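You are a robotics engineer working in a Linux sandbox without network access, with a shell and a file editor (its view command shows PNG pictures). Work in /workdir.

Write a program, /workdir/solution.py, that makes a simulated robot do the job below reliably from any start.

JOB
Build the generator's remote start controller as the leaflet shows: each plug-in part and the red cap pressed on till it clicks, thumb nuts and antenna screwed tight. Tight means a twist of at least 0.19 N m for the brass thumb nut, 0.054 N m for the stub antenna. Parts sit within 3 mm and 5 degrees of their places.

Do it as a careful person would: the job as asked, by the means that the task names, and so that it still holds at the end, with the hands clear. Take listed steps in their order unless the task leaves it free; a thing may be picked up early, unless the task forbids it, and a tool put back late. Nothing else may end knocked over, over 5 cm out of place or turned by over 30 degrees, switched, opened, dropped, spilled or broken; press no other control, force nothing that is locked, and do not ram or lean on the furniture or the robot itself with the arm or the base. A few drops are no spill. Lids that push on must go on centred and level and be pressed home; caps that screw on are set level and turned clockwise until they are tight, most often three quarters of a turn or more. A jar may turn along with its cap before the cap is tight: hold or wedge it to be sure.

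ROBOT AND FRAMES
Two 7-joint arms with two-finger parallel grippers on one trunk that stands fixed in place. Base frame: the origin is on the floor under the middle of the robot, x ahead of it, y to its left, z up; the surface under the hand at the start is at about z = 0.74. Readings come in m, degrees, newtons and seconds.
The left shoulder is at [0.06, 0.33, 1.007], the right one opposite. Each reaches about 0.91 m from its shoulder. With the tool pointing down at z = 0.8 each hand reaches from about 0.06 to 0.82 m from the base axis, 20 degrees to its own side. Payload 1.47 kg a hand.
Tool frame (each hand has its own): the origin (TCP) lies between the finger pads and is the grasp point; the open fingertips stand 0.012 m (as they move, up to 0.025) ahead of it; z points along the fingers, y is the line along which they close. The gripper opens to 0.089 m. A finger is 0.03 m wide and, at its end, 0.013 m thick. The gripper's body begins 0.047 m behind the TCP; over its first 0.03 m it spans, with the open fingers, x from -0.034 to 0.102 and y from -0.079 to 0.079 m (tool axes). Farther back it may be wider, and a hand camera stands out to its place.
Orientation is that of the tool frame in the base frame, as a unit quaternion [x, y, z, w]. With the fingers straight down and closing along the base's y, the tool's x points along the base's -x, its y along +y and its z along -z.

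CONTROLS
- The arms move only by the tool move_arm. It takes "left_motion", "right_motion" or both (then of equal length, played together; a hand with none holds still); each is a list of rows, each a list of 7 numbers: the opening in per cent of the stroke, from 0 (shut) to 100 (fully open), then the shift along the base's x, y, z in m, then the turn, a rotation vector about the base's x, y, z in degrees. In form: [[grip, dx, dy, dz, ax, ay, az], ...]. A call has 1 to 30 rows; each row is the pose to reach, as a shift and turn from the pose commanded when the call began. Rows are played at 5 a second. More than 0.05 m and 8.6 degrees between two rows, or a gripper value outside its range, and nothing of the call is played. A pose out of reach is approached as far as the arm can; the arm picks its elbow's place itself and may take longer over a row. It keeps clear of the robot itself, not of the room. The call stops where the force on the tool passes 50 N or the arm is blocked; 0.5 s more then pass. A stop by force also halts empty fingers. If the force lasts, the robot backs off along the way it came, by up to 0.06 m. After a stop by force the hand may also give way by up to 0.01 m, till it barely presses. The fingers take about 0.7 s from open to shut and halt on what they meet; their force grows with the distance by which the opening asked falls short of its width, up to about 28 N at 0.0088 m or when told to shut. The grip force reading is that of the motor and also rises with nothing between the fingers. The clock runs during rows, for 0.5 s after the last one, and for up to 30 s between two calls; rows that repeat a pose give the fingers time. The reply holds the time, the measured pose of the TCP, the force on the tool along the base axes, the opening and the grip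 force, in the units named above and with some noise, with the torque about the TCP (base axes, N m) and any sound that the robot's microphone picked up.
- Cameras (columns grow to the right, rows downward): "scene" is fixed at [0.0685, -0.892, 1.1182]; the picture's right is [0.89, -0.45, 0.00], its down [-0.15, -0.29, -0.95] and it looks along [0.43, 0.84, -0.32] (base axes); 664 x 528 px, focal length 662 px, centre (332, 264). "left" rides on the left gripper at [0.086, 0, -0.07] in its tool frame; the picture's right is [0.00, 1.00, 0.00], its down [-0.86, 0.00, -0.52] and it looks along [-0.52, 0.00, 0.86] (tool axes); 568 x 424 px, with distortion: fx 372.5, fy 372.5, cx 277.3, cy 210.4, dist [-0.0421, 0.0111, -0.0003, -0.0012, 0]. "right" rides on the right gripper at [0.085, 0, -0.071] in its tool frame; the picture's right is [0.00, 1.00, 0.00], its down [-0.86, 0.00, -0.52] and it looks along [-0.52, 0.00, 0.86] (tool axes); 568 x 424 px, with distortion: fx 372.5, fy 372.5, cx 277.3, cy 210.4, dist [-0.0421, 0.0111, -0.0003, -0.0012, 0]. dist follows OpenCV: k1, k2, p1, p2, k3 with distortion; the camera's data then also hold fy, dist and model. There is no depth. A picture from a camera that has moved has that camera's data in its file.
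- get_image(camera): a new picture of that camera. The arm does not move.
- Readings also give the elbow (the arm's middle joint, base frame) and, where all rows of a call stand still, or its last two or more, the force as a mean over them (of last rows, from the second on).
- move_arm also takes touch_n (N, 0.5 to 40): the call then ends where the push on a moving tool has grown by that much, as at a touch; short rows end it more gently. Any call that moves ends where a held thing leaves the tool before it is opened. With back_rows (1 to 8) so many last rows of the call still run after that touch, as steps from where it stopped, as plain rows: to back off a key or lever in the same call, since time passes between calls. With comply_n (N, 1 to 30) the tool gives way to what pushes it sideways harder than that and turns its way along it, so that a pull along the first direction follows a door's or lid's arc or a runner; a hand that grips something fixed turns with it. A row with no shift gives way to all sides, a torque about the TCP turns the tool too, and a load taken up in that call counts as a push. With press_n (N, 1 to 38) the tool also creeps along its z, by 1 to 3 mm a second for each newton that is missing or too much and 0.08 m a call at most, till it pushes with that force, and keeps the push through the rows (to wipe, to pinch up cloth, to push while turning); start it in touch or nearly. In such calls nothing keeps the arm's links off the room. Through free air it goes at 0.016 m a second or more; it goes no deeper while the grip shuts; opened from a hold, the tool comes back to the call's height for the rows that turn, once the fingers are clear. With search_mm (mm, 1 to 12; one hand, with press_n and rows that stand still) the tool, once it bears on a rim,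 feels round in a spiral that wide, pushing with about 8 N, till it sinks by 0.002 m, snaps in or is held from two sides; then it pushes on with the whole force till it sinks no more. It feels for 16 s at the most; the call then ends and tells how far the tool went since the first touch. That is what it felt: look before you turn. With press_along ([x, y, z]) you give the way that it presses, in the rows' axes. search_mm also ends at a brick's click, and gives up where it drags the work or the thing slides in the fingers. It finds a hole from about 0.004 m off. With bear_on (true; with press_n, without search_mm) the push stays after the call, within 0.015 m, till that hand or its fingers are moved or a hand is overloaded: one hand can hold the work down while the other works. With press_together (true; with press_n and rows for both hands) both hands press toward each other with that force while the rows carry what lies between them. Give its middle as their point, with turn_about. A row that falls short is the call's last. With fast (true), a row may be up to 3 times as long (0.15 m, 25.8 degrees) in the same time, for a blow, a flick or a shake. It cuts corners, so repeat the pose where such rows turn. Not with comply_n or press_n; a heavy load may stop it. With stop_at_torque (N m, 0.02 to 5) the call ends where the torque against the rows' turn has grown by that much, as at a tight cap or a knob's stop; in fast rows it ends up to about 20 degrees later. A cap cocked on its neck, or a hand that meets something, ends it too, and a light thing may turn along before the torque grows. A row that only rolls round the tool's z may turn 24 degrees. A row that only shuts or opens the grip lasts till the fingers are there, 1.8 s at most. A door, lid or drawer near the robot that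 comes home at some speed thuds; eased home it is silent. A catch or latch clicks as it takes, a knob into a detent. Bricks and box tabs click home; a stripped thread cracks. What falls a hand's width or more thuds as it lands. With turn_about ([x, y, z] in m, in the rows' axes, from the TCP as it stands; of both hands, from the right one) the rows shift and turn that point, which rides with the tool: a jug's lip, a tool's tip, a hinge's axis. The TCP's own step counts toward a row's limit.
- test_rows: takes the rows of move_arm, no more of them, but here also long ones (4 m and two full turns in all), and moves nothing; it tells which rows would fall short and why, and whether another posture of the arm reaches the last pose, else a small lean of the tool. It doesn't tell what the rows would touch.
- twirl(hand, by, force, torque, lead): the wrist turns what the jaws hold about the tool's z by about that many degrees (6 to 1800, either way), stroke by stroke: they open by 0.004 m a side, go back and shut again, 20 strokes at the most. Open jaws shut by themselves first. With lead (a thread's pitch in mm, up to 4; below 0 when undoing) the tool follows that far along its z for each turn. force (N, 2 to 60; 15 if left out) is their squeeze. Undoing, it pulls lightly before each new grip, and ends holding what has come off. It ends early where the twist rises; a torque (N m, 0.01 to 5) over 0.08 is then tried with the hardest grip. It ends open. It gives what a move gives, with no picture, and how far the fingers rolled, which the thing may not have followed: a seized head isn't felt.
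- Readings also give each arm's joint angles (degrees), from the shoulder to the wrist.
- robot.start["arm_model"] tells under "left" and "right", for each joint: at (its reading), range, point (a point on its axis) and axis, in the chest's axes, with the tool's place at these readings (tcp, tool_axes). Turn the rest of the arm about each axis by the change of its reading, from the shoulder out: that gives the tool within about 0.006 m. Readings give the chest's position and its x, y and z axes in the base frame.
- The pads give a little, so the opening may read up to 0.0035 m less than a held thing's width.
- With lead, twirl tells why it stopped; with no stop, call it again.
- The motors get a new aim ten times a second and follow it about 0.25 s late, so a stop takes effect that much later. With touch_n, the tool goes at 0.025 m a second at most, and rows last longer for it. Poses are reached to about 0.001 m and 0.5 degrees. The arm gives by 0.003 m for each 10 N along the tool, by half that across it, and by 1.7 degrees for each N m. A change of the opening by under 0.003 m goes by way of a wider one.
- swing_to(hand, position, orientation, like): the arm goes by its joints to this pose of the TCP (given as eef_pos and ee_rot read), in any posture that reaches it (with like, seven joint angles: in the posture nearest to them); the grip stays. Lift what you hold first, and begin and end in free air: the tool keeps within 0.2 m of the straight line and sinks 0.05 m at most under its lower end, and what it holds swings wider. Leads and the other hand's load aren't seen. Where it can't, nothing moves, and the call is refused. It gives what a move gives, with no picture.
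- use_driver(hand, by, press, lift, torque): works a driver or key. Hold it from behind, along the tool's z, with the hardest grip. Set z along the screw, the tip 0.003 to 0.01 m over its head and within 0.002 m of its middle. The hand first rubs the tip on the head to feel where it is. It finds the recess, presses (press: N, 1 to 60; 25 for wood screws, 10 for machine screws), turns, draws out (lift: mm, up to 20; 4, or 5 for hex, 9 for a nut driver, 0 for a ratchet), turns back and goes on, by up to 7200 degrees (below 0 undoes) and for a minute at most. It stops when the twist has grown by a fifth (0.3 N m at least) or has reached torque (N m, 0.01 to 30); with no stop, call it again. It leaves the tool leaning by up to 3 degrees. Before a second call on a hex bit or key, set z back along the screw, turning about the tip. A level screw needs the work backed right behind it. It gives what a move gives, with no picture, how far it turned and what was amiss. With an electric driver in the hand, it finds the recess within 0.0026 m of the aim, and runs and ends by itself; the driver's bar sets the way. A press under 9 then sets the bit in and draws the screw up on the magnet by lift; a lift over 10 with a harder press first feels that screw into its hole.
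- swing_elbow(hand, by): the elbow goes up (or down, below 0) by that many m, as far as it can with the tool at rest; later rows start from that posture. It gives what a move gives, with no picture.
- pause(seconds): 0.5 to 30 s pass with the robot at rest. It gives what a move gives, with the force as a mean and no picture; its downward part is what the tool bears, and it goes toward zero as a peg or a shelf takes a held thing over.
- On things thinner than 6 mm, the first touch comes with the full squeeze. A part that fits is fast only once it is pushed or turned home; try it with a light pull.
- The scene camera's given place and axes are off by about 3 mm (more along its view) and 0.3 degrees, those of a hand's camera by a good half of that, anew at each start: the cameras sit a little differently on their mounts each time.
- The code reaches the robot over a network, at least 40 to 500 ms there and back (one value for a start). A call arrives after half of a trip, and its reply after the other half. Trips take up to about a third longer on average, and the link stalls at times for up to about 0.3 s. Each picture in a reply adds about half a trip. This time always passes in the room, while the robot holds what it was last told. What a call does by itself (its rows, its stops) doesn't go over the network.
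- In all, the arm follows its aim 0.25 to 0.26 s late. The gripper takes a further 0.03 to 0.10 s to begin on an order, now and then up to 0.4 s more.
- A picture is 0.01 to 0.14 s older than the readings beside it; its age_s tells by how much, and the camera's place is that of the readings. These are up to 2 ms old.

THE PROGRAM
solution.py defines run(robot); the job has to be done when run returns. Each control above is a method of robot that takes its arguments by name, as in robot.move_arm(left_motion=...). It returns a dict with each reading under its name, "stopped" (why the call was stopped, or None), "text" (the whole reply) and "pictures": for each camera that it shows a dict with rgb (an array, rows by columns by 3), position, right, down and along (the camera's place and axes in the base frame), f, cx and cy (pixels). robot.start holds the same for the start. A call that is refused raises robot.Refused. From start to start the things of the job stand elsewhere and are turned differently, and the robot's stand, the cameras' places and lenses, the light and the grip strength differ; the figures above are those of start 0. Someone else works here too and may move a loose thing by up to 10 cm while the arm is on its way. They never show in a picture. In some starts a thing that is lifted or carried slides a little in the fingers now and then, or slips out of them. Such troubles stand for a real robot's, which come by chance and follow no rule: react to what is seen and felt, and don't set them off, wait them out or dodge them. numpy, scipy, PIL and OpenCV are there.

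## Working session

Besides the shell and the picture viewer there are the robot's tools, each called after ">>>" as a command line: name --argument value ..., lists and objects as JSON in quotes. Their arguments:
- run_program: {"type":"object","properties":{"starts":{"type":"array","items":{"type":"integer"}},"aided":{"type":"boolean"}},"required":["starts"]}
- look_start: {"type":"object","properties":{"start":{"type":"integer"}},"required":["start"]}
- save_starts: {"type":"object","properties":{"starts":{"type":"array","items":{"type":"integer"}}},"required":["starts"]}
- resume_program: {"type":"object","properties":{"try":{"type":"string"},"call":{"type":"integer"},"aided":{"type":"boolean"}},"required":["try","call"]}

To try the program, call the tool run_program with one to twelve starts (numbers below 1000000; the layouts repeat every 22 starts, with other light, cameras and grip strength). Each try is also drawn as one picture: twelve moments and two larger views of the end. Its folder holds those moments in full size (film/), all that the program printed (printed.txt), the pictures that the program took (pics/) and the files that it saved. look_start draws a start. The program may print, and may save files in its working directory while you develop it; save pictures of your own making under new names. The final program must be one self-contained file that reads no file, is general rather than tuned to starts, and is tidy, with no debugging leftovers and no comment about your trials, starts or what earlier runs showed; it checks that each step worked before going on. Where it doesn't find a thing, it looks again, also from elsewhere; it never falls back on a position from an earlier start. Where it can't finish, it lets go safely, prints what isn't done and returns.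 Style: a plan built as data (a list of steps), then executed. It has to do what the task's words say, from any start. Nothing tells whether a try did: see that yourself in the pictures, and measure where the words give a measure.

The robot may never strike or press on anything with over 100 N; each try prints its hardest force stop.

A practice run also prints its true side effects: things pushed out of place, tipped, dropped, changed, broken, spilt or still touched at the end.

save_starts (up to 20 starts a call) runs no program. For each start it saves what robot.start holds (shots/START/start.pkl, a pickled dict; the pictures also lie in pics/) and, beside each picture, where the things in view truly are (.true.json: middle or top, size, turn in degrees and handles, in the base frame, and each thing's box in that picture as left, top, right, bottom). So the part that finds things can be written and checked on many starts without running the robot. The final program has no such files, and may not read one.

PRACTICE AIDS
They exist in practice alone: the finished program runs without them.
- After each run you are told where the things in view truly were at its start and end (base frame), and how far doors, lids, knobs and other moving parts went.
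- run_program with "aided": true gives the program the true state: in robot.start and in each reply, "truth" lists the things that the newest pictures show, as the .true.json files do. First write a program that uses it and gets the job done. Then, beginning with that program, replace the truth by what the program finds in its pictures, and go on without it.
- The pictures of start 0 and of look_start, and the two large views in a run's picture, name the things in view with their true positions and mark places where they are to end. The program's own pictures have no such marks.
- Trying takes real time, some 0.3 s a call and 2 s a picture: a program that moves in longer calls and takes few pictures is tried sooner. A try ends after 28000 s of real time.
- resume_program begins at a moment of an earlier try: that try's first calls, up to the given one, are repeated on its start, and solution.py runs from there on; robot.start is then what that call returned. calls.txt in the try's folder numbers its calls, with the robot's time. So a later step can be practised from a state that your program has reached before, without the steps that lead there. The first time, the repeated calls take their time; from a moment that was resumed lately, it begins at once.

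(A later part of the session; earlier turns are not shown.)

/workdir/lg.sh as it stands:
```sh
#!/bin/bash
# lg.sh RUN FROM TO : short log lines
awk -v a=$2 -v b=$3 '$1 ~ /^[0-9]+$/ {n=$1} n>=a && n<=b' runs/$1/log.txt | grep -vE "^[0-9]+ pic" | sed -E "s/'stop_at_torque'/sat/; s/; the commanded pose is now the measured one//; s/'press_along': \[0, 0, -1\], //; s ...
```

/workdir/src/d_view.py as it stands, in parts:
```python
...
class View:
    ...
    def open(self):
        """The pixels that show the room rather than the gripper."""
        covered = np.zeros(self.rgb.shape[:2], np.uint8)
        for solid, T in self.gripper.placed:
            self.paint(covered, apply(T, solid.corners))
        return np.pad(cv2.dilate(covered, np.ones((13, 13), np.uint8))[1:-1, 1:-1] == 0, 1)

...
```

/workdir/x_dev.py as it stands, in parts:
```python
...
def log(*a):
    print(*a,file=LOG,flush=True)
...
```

View /workdir/start0/pics/000_scene.png

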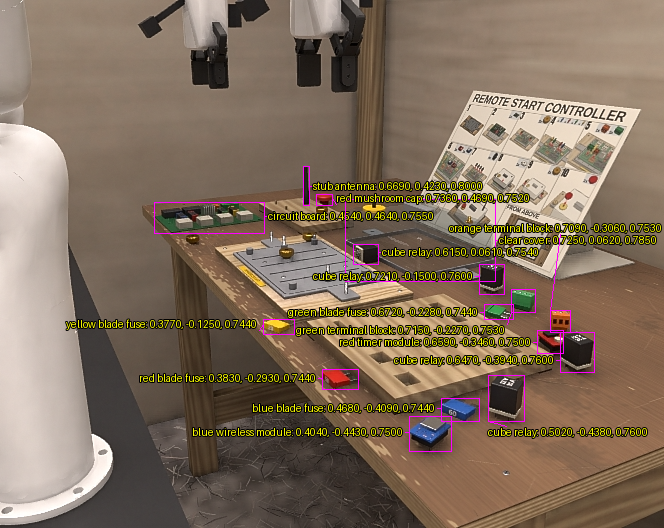

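```bash
cd /workdir; ./lg.sh 021_start134 172 198 170 | grep -v "n: 1 to: \[33 -\?[0-9]" ; echo; grep -n "twirl" runs/019_start*/log.txt | cut -c1-230 | sed -E "s/'//g; s/, / /g" | head -24
```

```text
172 mv l 442.7 {sat: 0.1 n: 28 to: [33 0 0 0 0 0 0.0]} p [492.4 36.6 800.6] F [2.1 -0.7 -1.2] T [-0.01 -0.02 -0.04] g 30.5 0.4
174 mv l 453.1 {sat: 0.1 n: 28 to: [33 0 0 0 0 0 0.0]} p [492.6 36.2 798.3] F [0.7 -0.8 -0.1] T [0.05 -0.03 0.0] g 30.2 0.3
176 mv l 463.2 {sat: 0.1 n: 28 to: [33 0 0 0 0 0 0.0]} p [492.8 37.6 798.8] F [0.1 -0.9 -0.1] T [0.05 -0.04 0.0] g 30.2 0.2
178 mv l 473.2 {sat: 0.1 n: 28 to: [33 0 0 0 0 0 0.0]} p [493.0 36.0 798.7] F [0.7 1.2 -0.9] T [-0.04 -0.03 0.03] g 29.5 0.2
180 mv l 482.9 {sat: 0.1 n: 28 to: [33 0 0 0 0 0 0.0]} p [492.5 38.1 799.7] F [1.1 0.1 -0.5] T [0.04 -0.03 -0.01] g 29.5 0.4
182 mv l 492.3 {sat: 0.1 n: 28 to: [33 0 0 0 0 0 0.0]} p [492.8 37.0 799.4] F [1.9 -0.5 0.0] T [-0.01 0.01 -0.02] g 29.5 0.7
184 mv l 502.1 {sat: 0.1 n: 28 to: [33 0 0 0 0 0 0.0]} p [492.8 36.1 798.8] F [-0.1 -0.4 0.1] T [0.06 0.04 0.04] g 30 0.2
186 mv l 512.5 {sat: 0.1 n: 28 to: [33 0 0 0 0 0 0.0]} p [492.6 36.9 797.9] F [-0.4 1.1 0.2] T [0.02 -0.02 0.01] g 29.7 0.2
188 mv l 523.0 {sat: 0.1 n: 28 to: [33 0 0 0 0 0 0.0]} p [493.1 36.7 799.4] F [-0.6 0.2 -0.2] T [-0.01 0 -0.01] g 29.1 0.0
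190 mv l 532.8 {sat: 0.1 n: 28 to: [33 0 0 0 0 0 0.0]} p [492.7 36.2 799.4] F [0.4 0.6 -0.4] T [0.01 0.02 0.02] g 29.6 0.0
192 mv l 542.6 {sat: 0.1 n: 28 to: [33 0 0 0 0 0 0.0]} p [492.7 38.5 798.3] F [0.1 -0.1 -0.6] T [-0.01 -0.02 0.01] g 29.6 0.0
194 mv l 549.5 {sat: 0.1 n: 28 to: [33 0 0 0 0 0 0.0]} p [494.7 37.3 800.8] F [0.3 -0.6 1.2] T [0 0.04 -0.01] g 29.3 0.1 STOP19: the torque grew by the amount asked
196 mv l 551.5 {n: 3 to: [33 -2.0 -0.2 -2.0 0 0.6 21.5]} p [493.3 37.3 798.9] F [-0.1 -0.7 0.6] T [0.03 -0.02 0.01] g 29.3 0.0
197 twirl l 557.9 {by: 22 force: 15 torque: 0.27} p [494.6 37.4 799.0] F [-1.1 1.1 -0.5] T [0.01 0.04 0.02] g 38.0 0 fingers rolled: 22.0 strokes: 1

runs/019_start20/log.txt:283:241 twirl l 466.1 {by: 34 force: 15 torque: 0.085} p [595.9 -78.5 887.9] F [0.6 -0.5 -0.5] T [-0.02 0.01 0.0] g 15.8 0.1 fingers rolled: 34.0 strokes: 1
runs/019_start20/log.txt:286:244 twirl l 478.2 {by: 34 force: 15 torque: 0.085} p [596.4 -79.2 889.3] F [-0.2 -0.2 -0.5] T [0.0 0.01 0.05] g 15.5 0.0 fingers rolled: 34.0 strokes: 1
runs/019_start20/log.txt:289:247 twirl l 487.1 {by: 34 force: 15 torque: 0.085} p [597.4 -79.0 889.0] F [0.1 -0.2 -0.1] T [-0.02 0.01 -0.01] g 15.5 0.1 fingers rolled: 34.0 strokes: 1
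runs/019_start20/log.txt:292:250 twirl l 496.0 {by: 34 force: 15 torque: 0.085} p [596.2 -79.6 889.2] F [0.2 -0.7 0.3] T [0.0 0.0 -0.01] g 15.6 0.1 fingers rolled: 34.0 strokes: 1
runs/019_start20/log.txt:295:253 twirl l 504.8 {by: 34 force: 15 torque: 0.085} p [597.5 -79.7 889.0] F [-0.3 0.6 0.2] T [-0.01 0.0 0.01] g 15.6 0.1 fingers rolled: 34.0 strokes: 1
runs/019_start20/log.txt:402:350 twirl l 676.3 {by: 34 force: 15 torque: 0.085} p [596.5 -79.8 892.1] F [-0.7 0.4 0.2] T [0.01 0.0 0.04] g 15.5 0.0 fingers rolled: 34.0 strokes: 1
runs/019_start20/log.txt:405:353 twirl l 684.7 {by: 34 force: 15 torque: 0.085} p [597.1 -80.0 891.7] F [0.9 -0.2 -0.1] T [0.0 0.03 0.01] g 15.5 0.0 fingers rolled: 34.0 strokes: 1
runs/019_start20/log.txt:408:356 twirl l 692.9 {by: 34 force: 15 torque: 0.085} p [596.1 -79.8 892.4] F [-0.2 -0.1 -0.2] T [-0.01 0.03 0.05] g 15.5 0.1 fingers rolled: 34.0 strokes: 1
runs/019_start20/log.txt:411:359 twirl l 700.9 {by: 34 force: 15 torque: 0.085} p [596.4 -79.4 891.8] F [-0.9 0.0 0.8] T [-0.02 0.04 -0.02] g 15.5 0.1 fingers rolled: 34.0 strokes: 1
runs/019_start20/log.txt:414:362 twirl l 709.6 {by: 34 force: 15 torque: 0.085} p [596.2 -80.1 891.3] F [0.0 -0.6 0.6] T [-0.03 0.02 0.0] g 16.1 0.1 fingers rolled: 34.0 strokes: 1
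runs/019_start7/log.txt:210:181 twirl r 462.2 {by: 30 force: 15 torque: 0.27} p [545.1 147.6 794.3] F [0.0 -0.3 -0.7] T [0.0 0.0 0.01] g 38.0 0.1 fingers rolled: 2.0 strokes: 2 stopped: the twist at the wrist rose to
runs/019_start7/log.txt:303:263 twirl l 689.3 {by: 34 force: 15 torque: 0.27} p [544.7 -147.5 795.5] F [0.2 0.0 0.0] T [0.01 0.01 0.01] g 38.3 0.0 fingers rolled: 34.0 strokes: 1
runs/019_start7/log.txt:306:266 twirl l 703.5 {by: 34 force: 15 torque: 0.27} p [545.1 -147.2 795.3] F [0.3 -1.2 -0.3] T [0.02 0.03 -0.01] g 38.1 0.0 fingers rolled: 1.0 strokes: 2 stopped: the twist at the wrist ros
runs/019_start7/log.txt:427:372 twirl l 856.3 {by: 34 force: 15 torque: 0.085} p [595.4 -78.6 893.3] F [-0.1 0.6 0.4] T [-0.02 0.02 0.0] g 15.4 0.0 fingers rolled: 34.0 strokes: 1
runs/019_start7/log.txt:430:375 twirl l 867.5 {by: 34 force: 15 torque: 0.085} p [594.8 -77.1 895.1] F [-0.6 0.0 -0.1] T [0.0 0.02 0.01] g 15.4 0.0 fingers rolled: 34.0 strokes: 1
runs/019_start7/log.txt:433:378 twirl l 875.3 {by: 34 force: 15 torque: 0.085} p [596.0 -78.0 894.9] F [-0.2 0.1 -0.6] T [0.0 0.01 -0.02] g 15.4 0.0 fingers rolled: 34.0 strokes: 1
runs/019_start7/log.txt:436:381 twirl l 883.5 {by: 34 force: 15 torque: 0.085} p [594.8 -77.8 894.2] F [0.1 0.0 -0.3] T [-0.02 0.0 0.05] g 15.4 0.1 fingers rolled: 34.0 strokes: 1
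runs/019_start7/log.txt:439:384 twirl l 891.6 {by: 34 force: 15 torque: 0.085} p [595.8 -78.6 894.7] F [0.7 0.1 -0.5] T [-0.01 -0.01 -0.03] g 15.3 0.1 fingers rolled: 34.0 strokes: 1
```

```bash
cd /workdir; for r in runs/021_start13*; do echo $r; grep -E "^(INSPECT|RISE)" $r/log.txt | sed -E 's/moved.*support/s/; s/cpu [0-9]+//; s/tilt [0-9.]+ //; s/yaw.*//' | awk '!seen[$2$3$5]++' | head -7 | cut -c1-120; done
```

```text
runs/021_start132
INSPECT brass thumb nut at [481.0, 95.0, 766.0] s 0.63  TRUTH d [-179.6, -231.2, 0.4] tilt 3/7 
INSPECT circuit board at [455.0, 465.0, 755.0] s 0.65  TRUTH d [0.5, 0.6, 0.0] tilt 0/0 
INSPECT circuit board at [495.0, 52.0, 783.0] s 0.7  TRUTH d [0.3, 0.8, 0.0] tilt 0/0 
RISE 7.5 512 2.4 0.46 TRUTH d [-165.8, -188.4, 18.9] tilt 0/7 
runs/021_start133
INSPECT brass thumb nut at [432.0, 88.0, 766.0] s 0.65  TRUTH d [-0.1, 0.9, 0.7] tilt 4/0 
INSPECT circuit board at [459.0, 362.0, 755.0] s 0.67  TRUTH d [-0.2, 1.0, -0.0] tilt 0/0 
INSPECT circuit board at [479.0, 460.0, 755.0] s 0.65  TRUTH d [0.2, 1.0, -0.0] tilt 0/0 
INSPECT circuit board at [495.0, 51.0, 783.0] s 0.64  TRUTH d [-0.1, 0.8, 0.0] tilt 0/0 
RISE 0.0 516 3.0 0.51 TRUTH d [-66.4, -387.2, 30.4] tilt 0/0 
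runs/021_start134
INSPECT brass thumb nut at [476.0, -132.0, 765.0] s 0.51  TRUTH d [-0.6, 1.1, 0.2] tilt 0/0 
INSPECT circuit board at [442.0, 265.0, 755.0] s 0.73  TRUTH d [-1.2, -0.2, -0.0] tilt 0/0 
INSPECT circuit board at [494.0, -51.0, 783.0] s 0.77  TRUTH d [0.0, 0.4, 0.0] tilt 0/0 
RISE 1.5 516 2.0 0.51 TRUTH d [-2.2, -0.1, 0.9] tilt 0/0 
RISE 6.5 504 1.6 0.58 TRUTH d [0.1, -0.1, -0.1] tilt 0/0 
runs/021_start135
INSPECT circuit board at [511.0, 364.0, 755.0] s 0.77  TRUTH d [0.2, 0.9, -0.0] tilt 0/0 
INSPECT circuit board at [545.0, 2.0, 783.0] s 0.74  TRUTH d [-0.4, 0.7, -0.0] tilt 0/0 
INSPECT brass thumb nut at [804.0, 221.0, 747.0] s 0.53  TRUTH d [0.6, 0.9, 0.2] tilt 0/0 
RISE 6.5 509 2.6 0.42 TRUTH d [-0.2, 0.9, -0.1] tilt 0/0 
runs/021_start136
INSPECT brass thumb nut at [572.0, -52.0, 766.0] s 0.59  
INSPECT circuit board at [475.0, 326.0, 755.0] s 0.75  TRUTH d [0.2, 1.3, 0.0] tilt 0/0 
INSPECT circuit board at [496.0, 2.0, 783.0] s 0.71  TRUTH d [0.2, 1.2, -0.0] tilt 0/0 
RISE -0.5 514 2.7 0.39 
RISE 0.5 514 3.0 0.58 
INSPECT yellow blade fuse at [557.0, -546.0, 744.0] s 0.61  TRUTH d [1.1, 0.0, 0.0] tilt 87/87 
RISE None 660 0.1 0.41 TRUTH d [1.0, 1.2, -0.6] tilt 0/2 
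runs/021_start137
INSPECT brass thumb nut at [509.0, 101.0, 765.0] s 0.56  TRUTH d [-199.5, -208.5, 14.2] tilt 0/48 
INSPECT red timer module at [540.0, -30.0, 762.0] s 0.66  TRUTH d [-0.4, -0.3, 0.1] tilt 0/0 
INSPECT circuit board at [442.0, 458.0, 755.0] s 0.77  TRUTH d [-0.0, -0.7, -0.0] tilt 0/0 
INSPECT circuit board at [496.0, 100.0, 783.0] s 0.76  TRUTH d [-0.4, -0.2, -0.0] tilt 0/0 
RISE 0.0 514 2.6 0.61 TRUTH d [-214.7, -122.1, 26.4] tilt 0/48 
RISE 6.5 512 2.8 0.55 TRUTH d [0.1, -0.1, -0.1] tilt 0/0 
```

```bash
cd /workdir; awk '/=== STEP 4 /,0' runs/021_start136/log.txt | grep -E "^(INSPECT|TAKE|THERE|HOLD|HEIGHT|RISE|RECOVER|RELEASE)|heard" | cut -c1-170 | head -24; ls runs/021_start136/ | grep hold; grep -h "^HOLD" runs/021*/log.txt | cut -c1-110 | head -40
```

```text
INSPECT green blade fuse at [727.0, -380.0, 744.0] tilt 86.9 moved 0.5 support 0.63 cpu 10 TRUTH d [1.0, -0.1, -0.3] tilt 87/87 yaw 98/-82
TAKE green blade fuse right tilt 32 55 firm 0.76 slack 0.006 width 0.029 goal [496.08, 35.23, 784.2] 0
THERE True 578 2.0 0.32 TRUTH d [1.0, -0.1, -0.3] tilt 87/87 yaw 98/-82
HOLD [-5.2, 0.3, 10.8, 0.4, 13.6, -0.5] 277 0.4 0.6 TRUTH d [0.1, 6.7, -10.4] tilt 14/1 yaw -89/91
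HOLD [0.2, -0.3, -0.2, -0.0, 0.6, -0.3] 277 1.9 0.68 TRUTH d [0.4, 4.9, -11.3] tilt 1/14 yaw -89/91
HEIGHT -0.3 off [0.7 0.8]
HEIGHT -0.3 off [0.7 0.8]
RELEASE green blade fuse [497.27, 41.54, 765.66, 1.4, 0.62, -89.1]
RISE 1.0 277 2.2 0.13 TRUTH d [-0.9, 7.2, 1.4] tilt 0/62 yaw -90/90
RISE None 424 -0.9 -0.0 TRUTH d [-10.9, 2.2, -3.6] tilt 0/94 yaw -90/-175
RECOVER the green blade fuse is not where it was
INSPECT green blade fuse at [509.0, 34.0, 788.0] tilt 89.2 moved 0.8 support 0.61 cpu 8 TRUTH d [0.1, 1.2, -0.1] tilt 89/90 yaw -109/-114
TAKE green blade fuse left tilt 1 3 firm 1.03 slack 0.006 width 0.029 goal [479.09, 385.16, 743.3] 87
THERE False 744 0.1 0.58 TRUTH d [0.1, 1.2, -0.1] tilt 89/90 yaw -109/-114
RECOVER the green blade fuse is not where it was
INSPECT green blade fuse at [509.0, 34.0, 788.0] tilt 89.9 moved 0.7 support 0.58 cpu 10 TRUTH d [0.4, 1.3, 0.1] tilt 90/90 yaw -113/-114
TAKE green blade fuse left tilt 5 2 firm 1.0 slack 0.006 width 0.029 goal [479.09, 385.16, 743.3] 87
THERE False 752 0.1 0.67 TRUTH d [0.4, 1.3, 0.1] tilt 90/90 yaw -113/-114
RECOVER the green blade fuse is not where it was
INSPECT green blade fuse at [509.0, 34.0, 788.0] tilt 89.9 moved 0.8 support 0.6 cpu 10 TRUTH d [0.3, 1.3, -0.1] tilt 90/90 yaw -140/-114
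TAKE green blade fuse left tilt 0 3 firm 1.05 slack 0.006 width 0.029 goal [479.09, 385.16, 743.3] 87
THERE False 629 -0.7 0.51 TRUTH d [0.3, 1.3, -0.1] tilt 90/90 yaw -140/-114
RECOVER the green blade fuse is not where it was
INSPECT green blade fuse at [510.0, 34.0, 788.0] tilt 86.9 moved 0.6 support 0.54 cpu 9 TRUTH d [0.5, 1.1, -0.1] tilt 87/90 yaw -92/-114
o_089_hold.jpg
o_111_hold.jpg
o_141_hold.jpg
o_209_hold.jpg
o_211_hold.jpg
o_284_hold.jpg
o_318_hold.jpg
o_320_hold.jpg
o_355_hold.jpg
o_357_hold.jpg
HOLD [-5.1, 0.0, 4.3, -0.1, 0.5, -0.3] 499 2.9 0.51 TRUTH d [-109.2, -597.4, 31.2] tilt 1/7 yaw 60/41
HOLD [-3.2, 0.4, 2.1, -0.8, -0.1, -0.8] 499 0.9 0.48 TRUTH d [-178.4, -3.7, 13.9] tilt 1/7 yaw 41/41
HOLD [-0.9, 0.8, -0.4, 0.1, -0.3, -0.2] 15750 1.2 0.47 TRUTH d [0.3, -0.2, 0.6] tilt 0/0 yaw -90/-90
HOLD [-1.8, 0.8, -0.4, -0.6, 2.9, -0.3] 491 1.9 0.51 TRUTH d [-164.3, -187.1, 39.8] tilt 3/7 yaw -105/41
HOLD [-0.5, 0.5, 0.3, -0.4, 1.7, 0.0] 499 0.6 0.49 TRUTH d [-200.7, 14.6, 16.2] tilt 2/7 yaw 40/41
HOLD [-3.0, 0.7, 1.3, -0.6, 2.1, -0.8] 465 1.6 0.56 TRUTH d [-204.2, 14.7, 14.5] tilt 2/7 yaw 1/41
HOLD [-1.0, 0.8, -0.7, -0.0, 2.9, 0.4] 473 0.8 0.52 TRUTH d [-200.7, 15.0, 16.4] tilt 3/7 yaw 40/41
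HOLD [-5.3, 0.8, 3.4, -0.4, 0.2, 0.0] 501 1.9 0.57 TRUTH d [-206.3, 14.2, 12.4] tilt 1/7 yaw -0/41
HOLD [-3.6, 0.8, 1.7, 0.5, 1.6, -0.9] 504 1.9 0.62 TRUTH d [-204.8, 14.5, 14.8] tilt 2/7 yaw 1/41
HOLD [-1.0, 1.0, 0.6, 0.5, 2.5, -0.4] 498 1.2 0.55 TRUTH d [-200.9, 15.5, 15.2] tilt 3/7 yaw 40/41
HOLD [-1.6, 0.7, 0.2, 0.4, 2.5, -0.7] 479 1.0 0.49 TRUTH d [-200.3, 15.5, 16.3] tilt 3/7 yaw 41/41
HOLD [-3.7, 0.7, 0.9, -0.6, 1.4, 1.1] 473 1.5 0.55 TRUTH d [-204.8, 15.0, 15.5] tilt 2/7 yaw -1/41
HOLD [-2.2, 0.6, 1.1, -0.2, 1.0, 1.4] 499 0.4 0.49 TRUTH d [-199.6, 15.5, 15.2] tilt 1/7 yaw 39/41
HOLD [-5.2, 0.9, 2.7, -1.0, 1.0, -0.2] 501 1.9 0.58 TRUTH d [-205.9, 14.4, 13.0] tilt 2/7 yaw 0/41
HOLD [-2.6, 0.6, 0.3, -0.4, 2.2, -1.2] 473 1.4 0.56 TRUTH d [-203.7, 15.3, 15.7] tilt 2/7 yaw 1/41
HOLD [-4.2, 0.8, 2.7, -1.2, 1.4, 1.3] 499 0.6 0.48 TRUTH d [-198.2, 17.3, 13.0] tilt 2/7 yaw 39/41
HOLD [-2.8, 0.7, 1.1, -0.5, 2.5, -0.1] 462 1.6 0.59 TRUTH d [-203.5, 15.3, 14.8] tilt 3/7 yaw -0/41
HOLD [-2.7, 0.7, 0.4, 0.2, 1.6, -0.9] 473 1.6 0.56 TRUTH d [-203.4, 14.7, 15.4] tilt 2/7 yaw 1/41
HOLD [-0.6, 0.8, -0.3, -0.8, 2.2, 0.6] 498 0.5 0.5 TRUTH d [-200.7, 14.9, 16.0] tilt 2/7 yaw 40/41
HOLD [-0.3, 1.0, 0.0, 0.4, 2.7, 0.3] 485 0.8 0.56 TRUTH d [-200.9, 14.7, 15.9] tilt 3/7 yaw 40/41
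HOLD [-1.1, 0.7, 0.6, -0.4, 2.2, -0.0] 468 0.6 0.49 TRUTH d [-200.4, 14.9, 15.3] tilt 2/7 yaw 40/41
HOLD [-3.6, 0.8, 2.0, -0.5, 1.5, 0.0] 498 0.8 0.5 TRUTH d [-198.8, 16.7, 13.9] tilt 2/7 yaw 40/41
HOLD [-4.4, 0.5, 2.7, -0.6, 0.2, -0.5] 499 3.2 0.52 TRUTH d [1.5, 3.4, -2.6] tilt 1/3 yaw 61/46
HOLD [-1.4, 0.9, -0.4, 0.1, -0.1, -0.1] 15663 1.2 0.46 TRUTH d [0.5, 0.4, -0.1] tilt 0/0 yaw -90/-90
HOLD [-6.6, 0.6, 4.7, -0.5, -0.8, -0.3] 499 3.2 0.44 TRUTH d [-68.0, -380.9, 54.9] tilt 1/0 yaw 105/163
HOLD [0.5, 0.1, -0.4, 0.4, 0.4, 0.0] 499 3.2 0.46 TRUTH d [-66.2, -388.0, 59.4] tilt 1/0 yaw 105/163
HOLD [0.3, 0.4, 0.5, 0.5, 2.2, -0.0] 499 2.6 0.51 TRUTH d [-0.5, 0.9, -0.7] tilt 2/1 yaw 60/83
HOLD [0.8, -0.7, -0.1, 0.1, 0.3, -0.5] 15971 1.2 0.48 TRUTH d [-1.5, -0.3, 0.3] tilt 0/0 yaw -89/-90
HOLD [0.5, -0.3, 0.1, -0.5, 1.9, 0.0] 499 1.9 0.6 TRUTH d [-1.2, -1.1, -0.3] tilt 2/1 yaw -89/-138
HOLD [-4.0, 0.7, 3.8, 1.1, -0.1, 0.2] 491 2.2 0.6 TRUTH d [-0.7, -4.3, -3.6] tilt 1/1 yaw 76/165
HOLD [0.2, 0.1, -0.2, -0.1, 0.2, -0.0] 491 2.3 0.6 TRUTH d [-0.9, -3.5, -3.8] tilt 0/1 yaw 76/165
HOLD [-1.3, 0.6, 0.0, 0.2, -0.0, 0.2] 15834 1.2 0.49 TRUTH d [-0.7, 0.9, 0.0] tilt 0/0 yaw -90/-90
HOLD [-0.5, 0.3, 0.2, -0.3, -1.6, -0.1] 516 1.3 0.39 TRUTH d [0.7, 1.0, -0.6] tilt 2/1 yaw 40/59
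HOLD [-1.4, 0.4, 0.2, -0.5, 2.5, -0.3] 499 2.4 0.51 TRUTH d [0.6, 1.9, -1.1] tilt 2/1 yaw 76/103
HOLD [0.1, 0.3, 0.4, 0.4, 2.4, 0.1] 474 1.5 0.52 TRUTH d [-0.3, 0.4, 0.3] tilt 3/1 yaw 105/49
HOLD [-4.2, 0.4, 1.3, -0.9, -0.5, 0.6] 473 1.6 0.55 TRUTH d [1.1, -5.3, -4.6] tilt 1/0 yaw 105/59
HOLD [0.4, 0.0, -0.4, 0.4, 0.4, -0.0] 464 1.4 0.57 TRUTH d [0.7, -4.8, -4.2] tilt 0/1 yaw 105/59
HOLD [0.1, -0.0, -0.5, 0.1, -0.1, 0.0] 462 1.5 0.56 TRUTH d [1.1, -4.3, -4.4] tilt 0/0 yaw 105/59
HOLD [0.0, 0.1, -0.3, 0.0, 0.3, 0.0] 462 2.1 0.42 TRUTH d [-1.3, 6.2, -4.1] tilt 0/0 yaw -76/-121
HOLD [-0.5, 0.3, 0.3, -0.7, -0.1, 0.0] 499 2.5 0.42 TRUTH d [-0.3, 1.8, 22.2] tilt 1/0 yaw 120/6
```

```bash
cd /workdir; python3 - <<'E'
import glob,re,numpy as np
n=0
for f in sorted(glob.glob('runs/0*/log.txt')):
    name='';tk=''
    for l in open(f):
        if l.startswith('TAKE'): tk=' '.join(l.split()[1:9])[:50]
        if l.startswith('HOLD'):
            m=re.match(r'HOLD (\[.*?\]) (.*?)TRUTH d (\[.*?\]) (tilt \S+)',l)
            if not m: continue
            try: c=np.array(eval(m[1])); d=np.array(eval(m[3]))
            except: continue
            if np.linalg.norm(d)>40: continue
            n+=1
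            if np.linalg.norm(c[:3])>2.2 or np.linalg.norm(d)>2.5 or abs(c[4])>4: print(f[5:-8],tk,'|',c[[0,2,4]],m[2],d,m[4])
print(n)
E
```

```text
021_start133 brass thumb nut right tilt 4 0 firm | [-4.4  2.7  0.2] 499 3.2 0.52  [ 1.5  3.4 -2.6] tilt 1/3
021_start134 brass thumb nut right tilt 0 0 firm | [-4.   3.8 -0.1] 491 2.2 0.6  [-0.7 -4.3 -3.6] tilt 1/1
021_start134 brass thumb nut right tilt 0 0 firm | [ 0.2 -0.2  0.2] 491 2.3 0.6  [-0.9 -3.5 -3.8] tilt 0/1
021_start135 brass thumb nut left tilt 0 0 firm | [-4.2  1.3 -0.5] 473 1.6 0.55  [ 1.1 -5.3 -4.6] tilt 1/0
021_start135 brass thumb nut left tilt 0 0 firm | [ 0.4 -0.4  0.4] 464 1.4 0.57  [ 0.7 -4.8 -4.2] tilt 0/1
021_start135 brass thumb nut left tilt 0 0 firm | [ 0.1 -0.5 -0.1] 462 1.5 0.56  [ 1.1 -4.3 -4.4] tilt 0/0
021_start135 brass thumb nut left tilt 0 0 firm | [ 0.  -0.3  0.3] 462 2.1 0.42  [-1.3  6.2 -4.1] tilt 0/0
021_start135 brass thumb nut left tilt 0 0 firm | [-0.5  0.3 -0.1] 499 2.5 0.42  [-0.3  1.8 22.2] tilt 1/0
021_start135 brass thumb nut left tilt 0 0 firm | [-0.8 -0.4 -2.5] 499 2.7 0.35  [-0.3  2.2 23.5] tilt 2/0
021_start135 brass thumb nut left tilt 0 0 firm | [-0.7 -0.5 -3.2] 498 2.6 0.44  [ 0.5  2.8 24. ] tilt 3/0
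021_start135 brass thumb nut left tilt 0 0 firm | [-0.2 -0.  -0.7] 496 2.2 0.45  [-0.5  0.4 22.6] tilt 1/0
021_start136 yellow blade fuse left tilt 19 0 firm | [ 4.9 -0.2 14.3] 282 0.1 0.44  [0.2 1.6 0.8] tilt 15/13
021_start136 green blade fuse right tilt 32 55 firm | [-5.2 10.8 13.6] 277 0.4 0.6  [  0.1   6.7 -10.4] tilt 14/1
021_start136 green blade fuse right tilt 32 55 firm | [ 0.2 -0.2  0.6] 277 1.9 0.68  [  0.4   4.9 -11.3] tilt 1/14
021_start137 brass thumb nut left tilt 0 0 firm | [-4.2  2.7  0.5] 474 2.7 0.45  [ 0.7  3.7 -2.8] tilt 1/1
021_start137 brass thumb nut left tilt 0 0 firm | [-0.1  0.1  0.1] 471 2.8 0.45  [ 0.9  3.9 -3. ] tilt 0/1
021_start137 brass thumb nut left tilt 0 0 firm | [-2.   0.9  1.7] 504 1.9 0.63  [-2.6 -1.3 -2.2] tilt 2/0
021_start137 brass thumb nut left tilt 0 0 firm | [-1.8  0.9  2.6] 469 1.7 0.55  [-2.2 -0.6 -1.4] tilt 2/1
021_start137 brass thumb nut left tilt 0 0 firm | [-3.2  2.1  1.6] 499 0.1 0.49  [ 1.9  2.5 -2. ] tilt 2/1
021_start137 brass thumb nut left tilt 0 0 firm | [-2.2  0.9  2.2] 497 0.0 0.5  [ 1.3  1.4 -1. ] tilt 2/0
021_start137 brass thumb nut left tilt 0 0 firm | [-3.7  2.1  1. ] 497 0.3 0.5  [ 2.5  1.9 -2.9] tilt 1/1
021_start137 brass thumb nut left tilt 0 0 firm | [-4.4  3.5  0.2] 504 1.8 0.57  [-4.7 -1.1 -3.7] tilt 0/1
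021_start137 brass thumb nut left tilt 0 0 firm | [-2.4  1.5  1. ] 499 0.3 0.47  [ 1.4  1.8 -2.3] tilt 1/1
021_start137 brass thumb nut left tilt 0 0 firm | [-2.   0.9  2. ] 499 0.2 0.45  [ 0.2  1.4 -0.4] tilt 2/1
021_start137 brass thumb nut left tilt 0 0 firm | [-2.1  1.1  1.3] 499 -0.0 0.47  [ 1.2  1.2 -1.5] tilt 1/1
021_start137 brass thumb nut left tilt 0 0 firm | [-2.4  1.2  1.6] 499 0.1 0.48  [ 0.7  1.8 -2. ] tilt 1/0
021_start137 brass thumb nut left tilt 0 0 firm | [-2.3  1.4  2.5] 504 2.1 0.62  [-2.6 -0.8 -1.1] tilt 3/0
021_start137 brass thumb nut left tilt 0 0 firm | [-2.   1.3  2. ] 504 1.9 0.58  [-2.2 -1.3 -2.2] tilt 2/1
021_start137 brass thumb nut left tilt 0 0 firm | [-2.2  0.9  2.1] 499 0.0 0.48  [ 0.3  1.  -1.4] tilt 2/1
70
```

```bash
cd /workdir; cat om.py; python3 om.py '021_start134:*hold' '021_start136:209_hold' '021_start136:284_hold' '021_start136:318_hold' '021_start136:320_hold' '021_start135:*hold'
```

```text
import sys,glob,cv2,numpy as np
ims=[]
for p in sys.argv[1:]:
    run,pat=p.split(':')
    for f in sorted(glob.glob(f'runs/*{run}/o_{pat}*.jpg'),key=lambda f:int(f.split('o_')[-1].split('_')[0]))[:8]:
        im=cv2.imread(f); s=300/max(im.shape[:2]); im=cv2.resize(im,None,fx=s,fy=s,interpolation=cv2.INTER_AREA)
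        o=np.zeros((300,300,3),np.uint8); o[:im.shape[0],:im.shape[1]]=im; cv2.putText(o,run[-3:]+' '+f.split('o_')[-1][:-4],(3,14),0,0.5,(0,255,255)); ims.append(o)
ims=ims[:16]
while len(ims)%4: ims.append(0*ims[0])
cv2.imwrite('v/a.jpg',np.vstack([np.hstack(ims[i:i+4]) for i in range(0,len(ims),4)]),[1,88])
```

View /workdir/v/a.jpg

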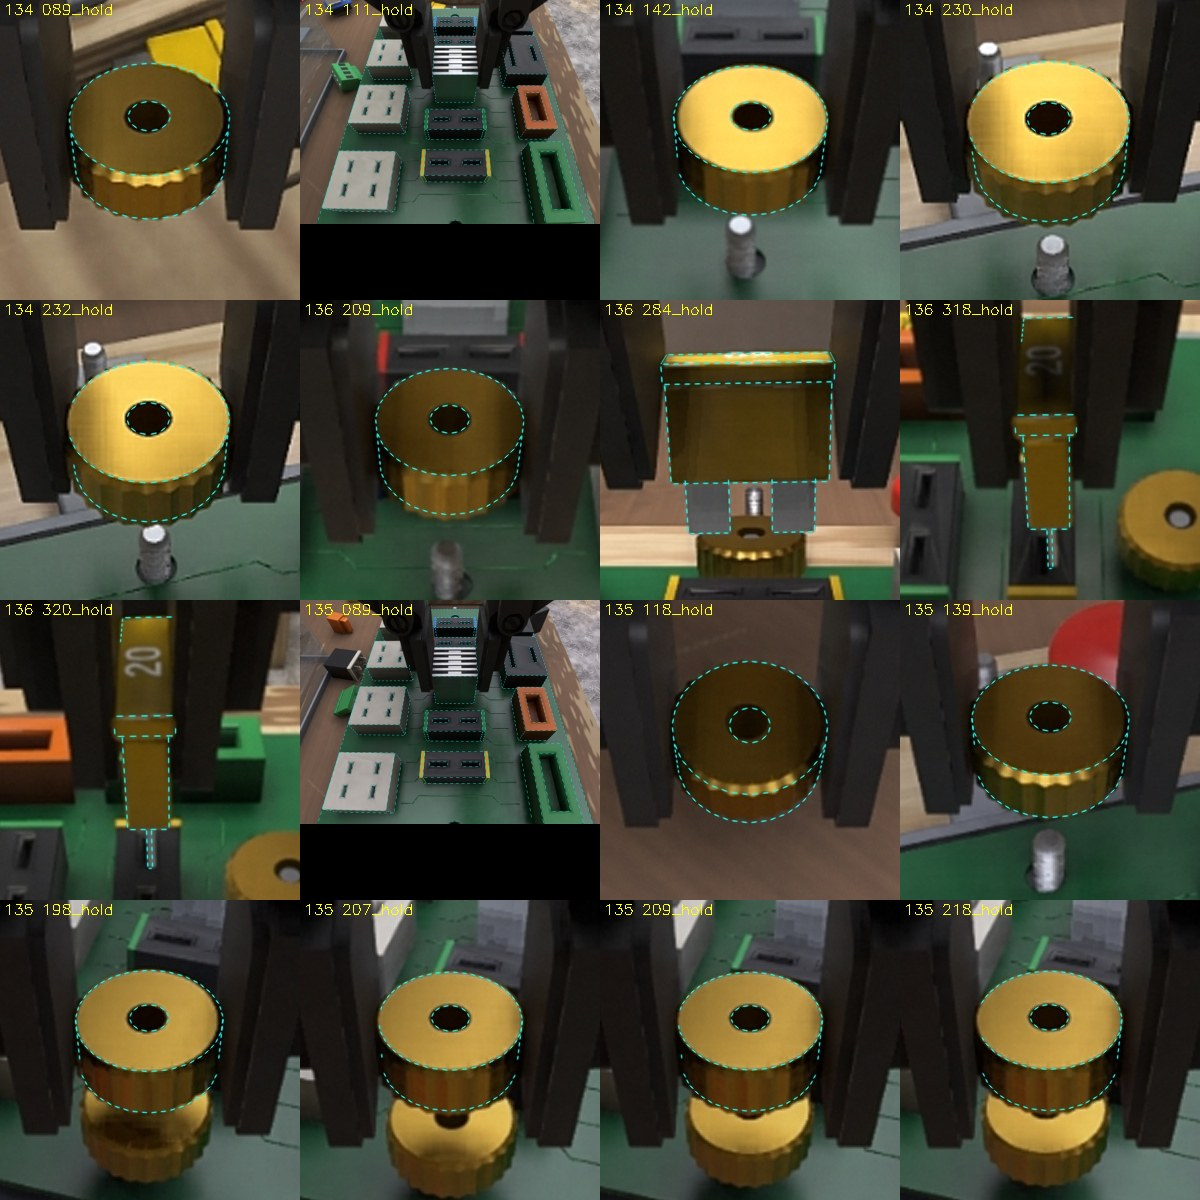

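```bash
cd /workdir; python3 - <<'E'
import cv2,numpy as np
ims=[cv2.resize(cv2.imread(f'runs/021_start136/o_{n}_hold.jpg'),(450,450),interpolation=cv2.INTER_CUBIC) for n in (355,357)]
cv2.imwrite('v/a.jpg',np.hstack(ims))
E
ls runs/021_start136/ | head -5; ls runs/021_start136/pics | wc -l; ls states | grep 13 | tr '\n' ' '
```

```text
calls.txt
film.png
log.txt
o_078_insp0.jpg
o_078_insp1.jpg
0
132_s-1.pkl 132_s0.pkl 133_s-1.pkl 133_s0.pkl 134_s-1.pkl 134_s0.pkl 134_s1.pkl 135_s-1.pkl 135_s0.pkl 136_s-1.pkl 136_s0.pkl 136_s1.pkl 136_s2.pkl 136_s3.pkl 137_s-1.pkl 137_s0.pkl 137_s1.pkl 13_board.pkl ls: cannot access 'runs/021_start136/pics': No such file or directory
```

View /workdir/v/a.jpg

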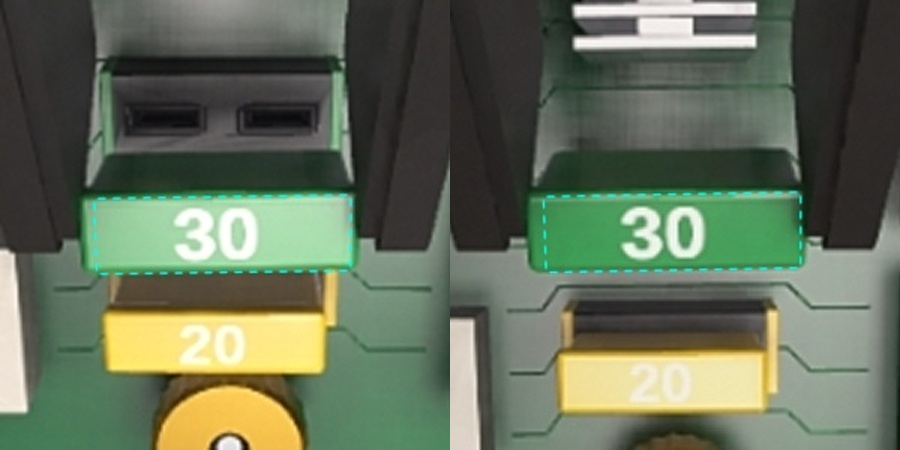

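```bash
cd /workdir; for f in runs/01[6-9]*/log.txt runs/021*/log.txt; do awk -v f=$f '/^TAKE/{n=$2" "$3" "$4" "$(NF-13)} /heard/{match($0,/press_n.: [0-9]+/); a=substr($0,RSTART,RLENGTH); match($0,/heard.*/); print substr(f,6,12), n, a, substr($0,RSTART,40)}' $f; done | sort -k2,3 | cut -c1-100 | head -40; grep -h "twirl" runs/019_start7/log.txt | head -1 | cut -c150-; sed -n 1,3p runs/021_start136/calls.txt
```

```text
019_start4/l blue blade fuse pose press_n': 30 heard: snap stopped in row 2 (right hand
019_start5/l blue blade fuse pose press_n': 30 heard: snap stopped in row 2 (left hand)
019_start5/l blue wireless module pose press_n': 30 heard: snap stopped in row 2 (left hand)
019_start4/l cube relay right pose press_n': 30 heard: snap stopped in row 2 (right hand
019_start4/l green terminal block pose press_n': 30 heard: snap stopped in row 2 (left hand)
019_start5/l green terminal block pose press_n': 30 heard: snap stopped in row 2 (right hand
019_start4/l orange terminal block pose  heard: snap stopped in row 5 (left hand)
019_start5/l orange terminal block pose  heard: snap stopped in row 5 (right hand
019_start4/l red blade fuse pose press_n': 30 heard: snap stopped in row 2 (left hand)
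019_start5/l red blade fuse pose press_n': 30 heard: snap stopped in row 2 (right hand
019_start20/ red mushroom cap pose press_n': 30 heard: snap stopped in row 2 (left hand)
019_start7/l red mushroom cap pose press_n': 30 heard: snap stopped in row 2 (left hand)
019_start4/l red timer module pose press_n': 30 heard: snap stopped in row 2 (right hand
019_start5/l red timer module pose press_n': 30 heard: snap stopped in row 2 (right hand
019_start4/l yellow blade fuse pose press_n': 30 heard: snap stopped in row 2 (right hand
019_start5/l yellow blade fuse pose press_n': 30 heard: snap stopped in row 2 (left hand)
021_start136 yellow blade fuse tilt  heard: pop
021_start136 yellow blade fuse tilt press_n': 15 heard: snap
021_start136 yellow blade fuse tilt press_n': 15 heard: snap
.0 strokes: 2 stopped: the twist at the wrist rose to the torque asked for
1 6.4 s swing_to
2 8.8 s swing_to
3 9.7 s move_arm
```

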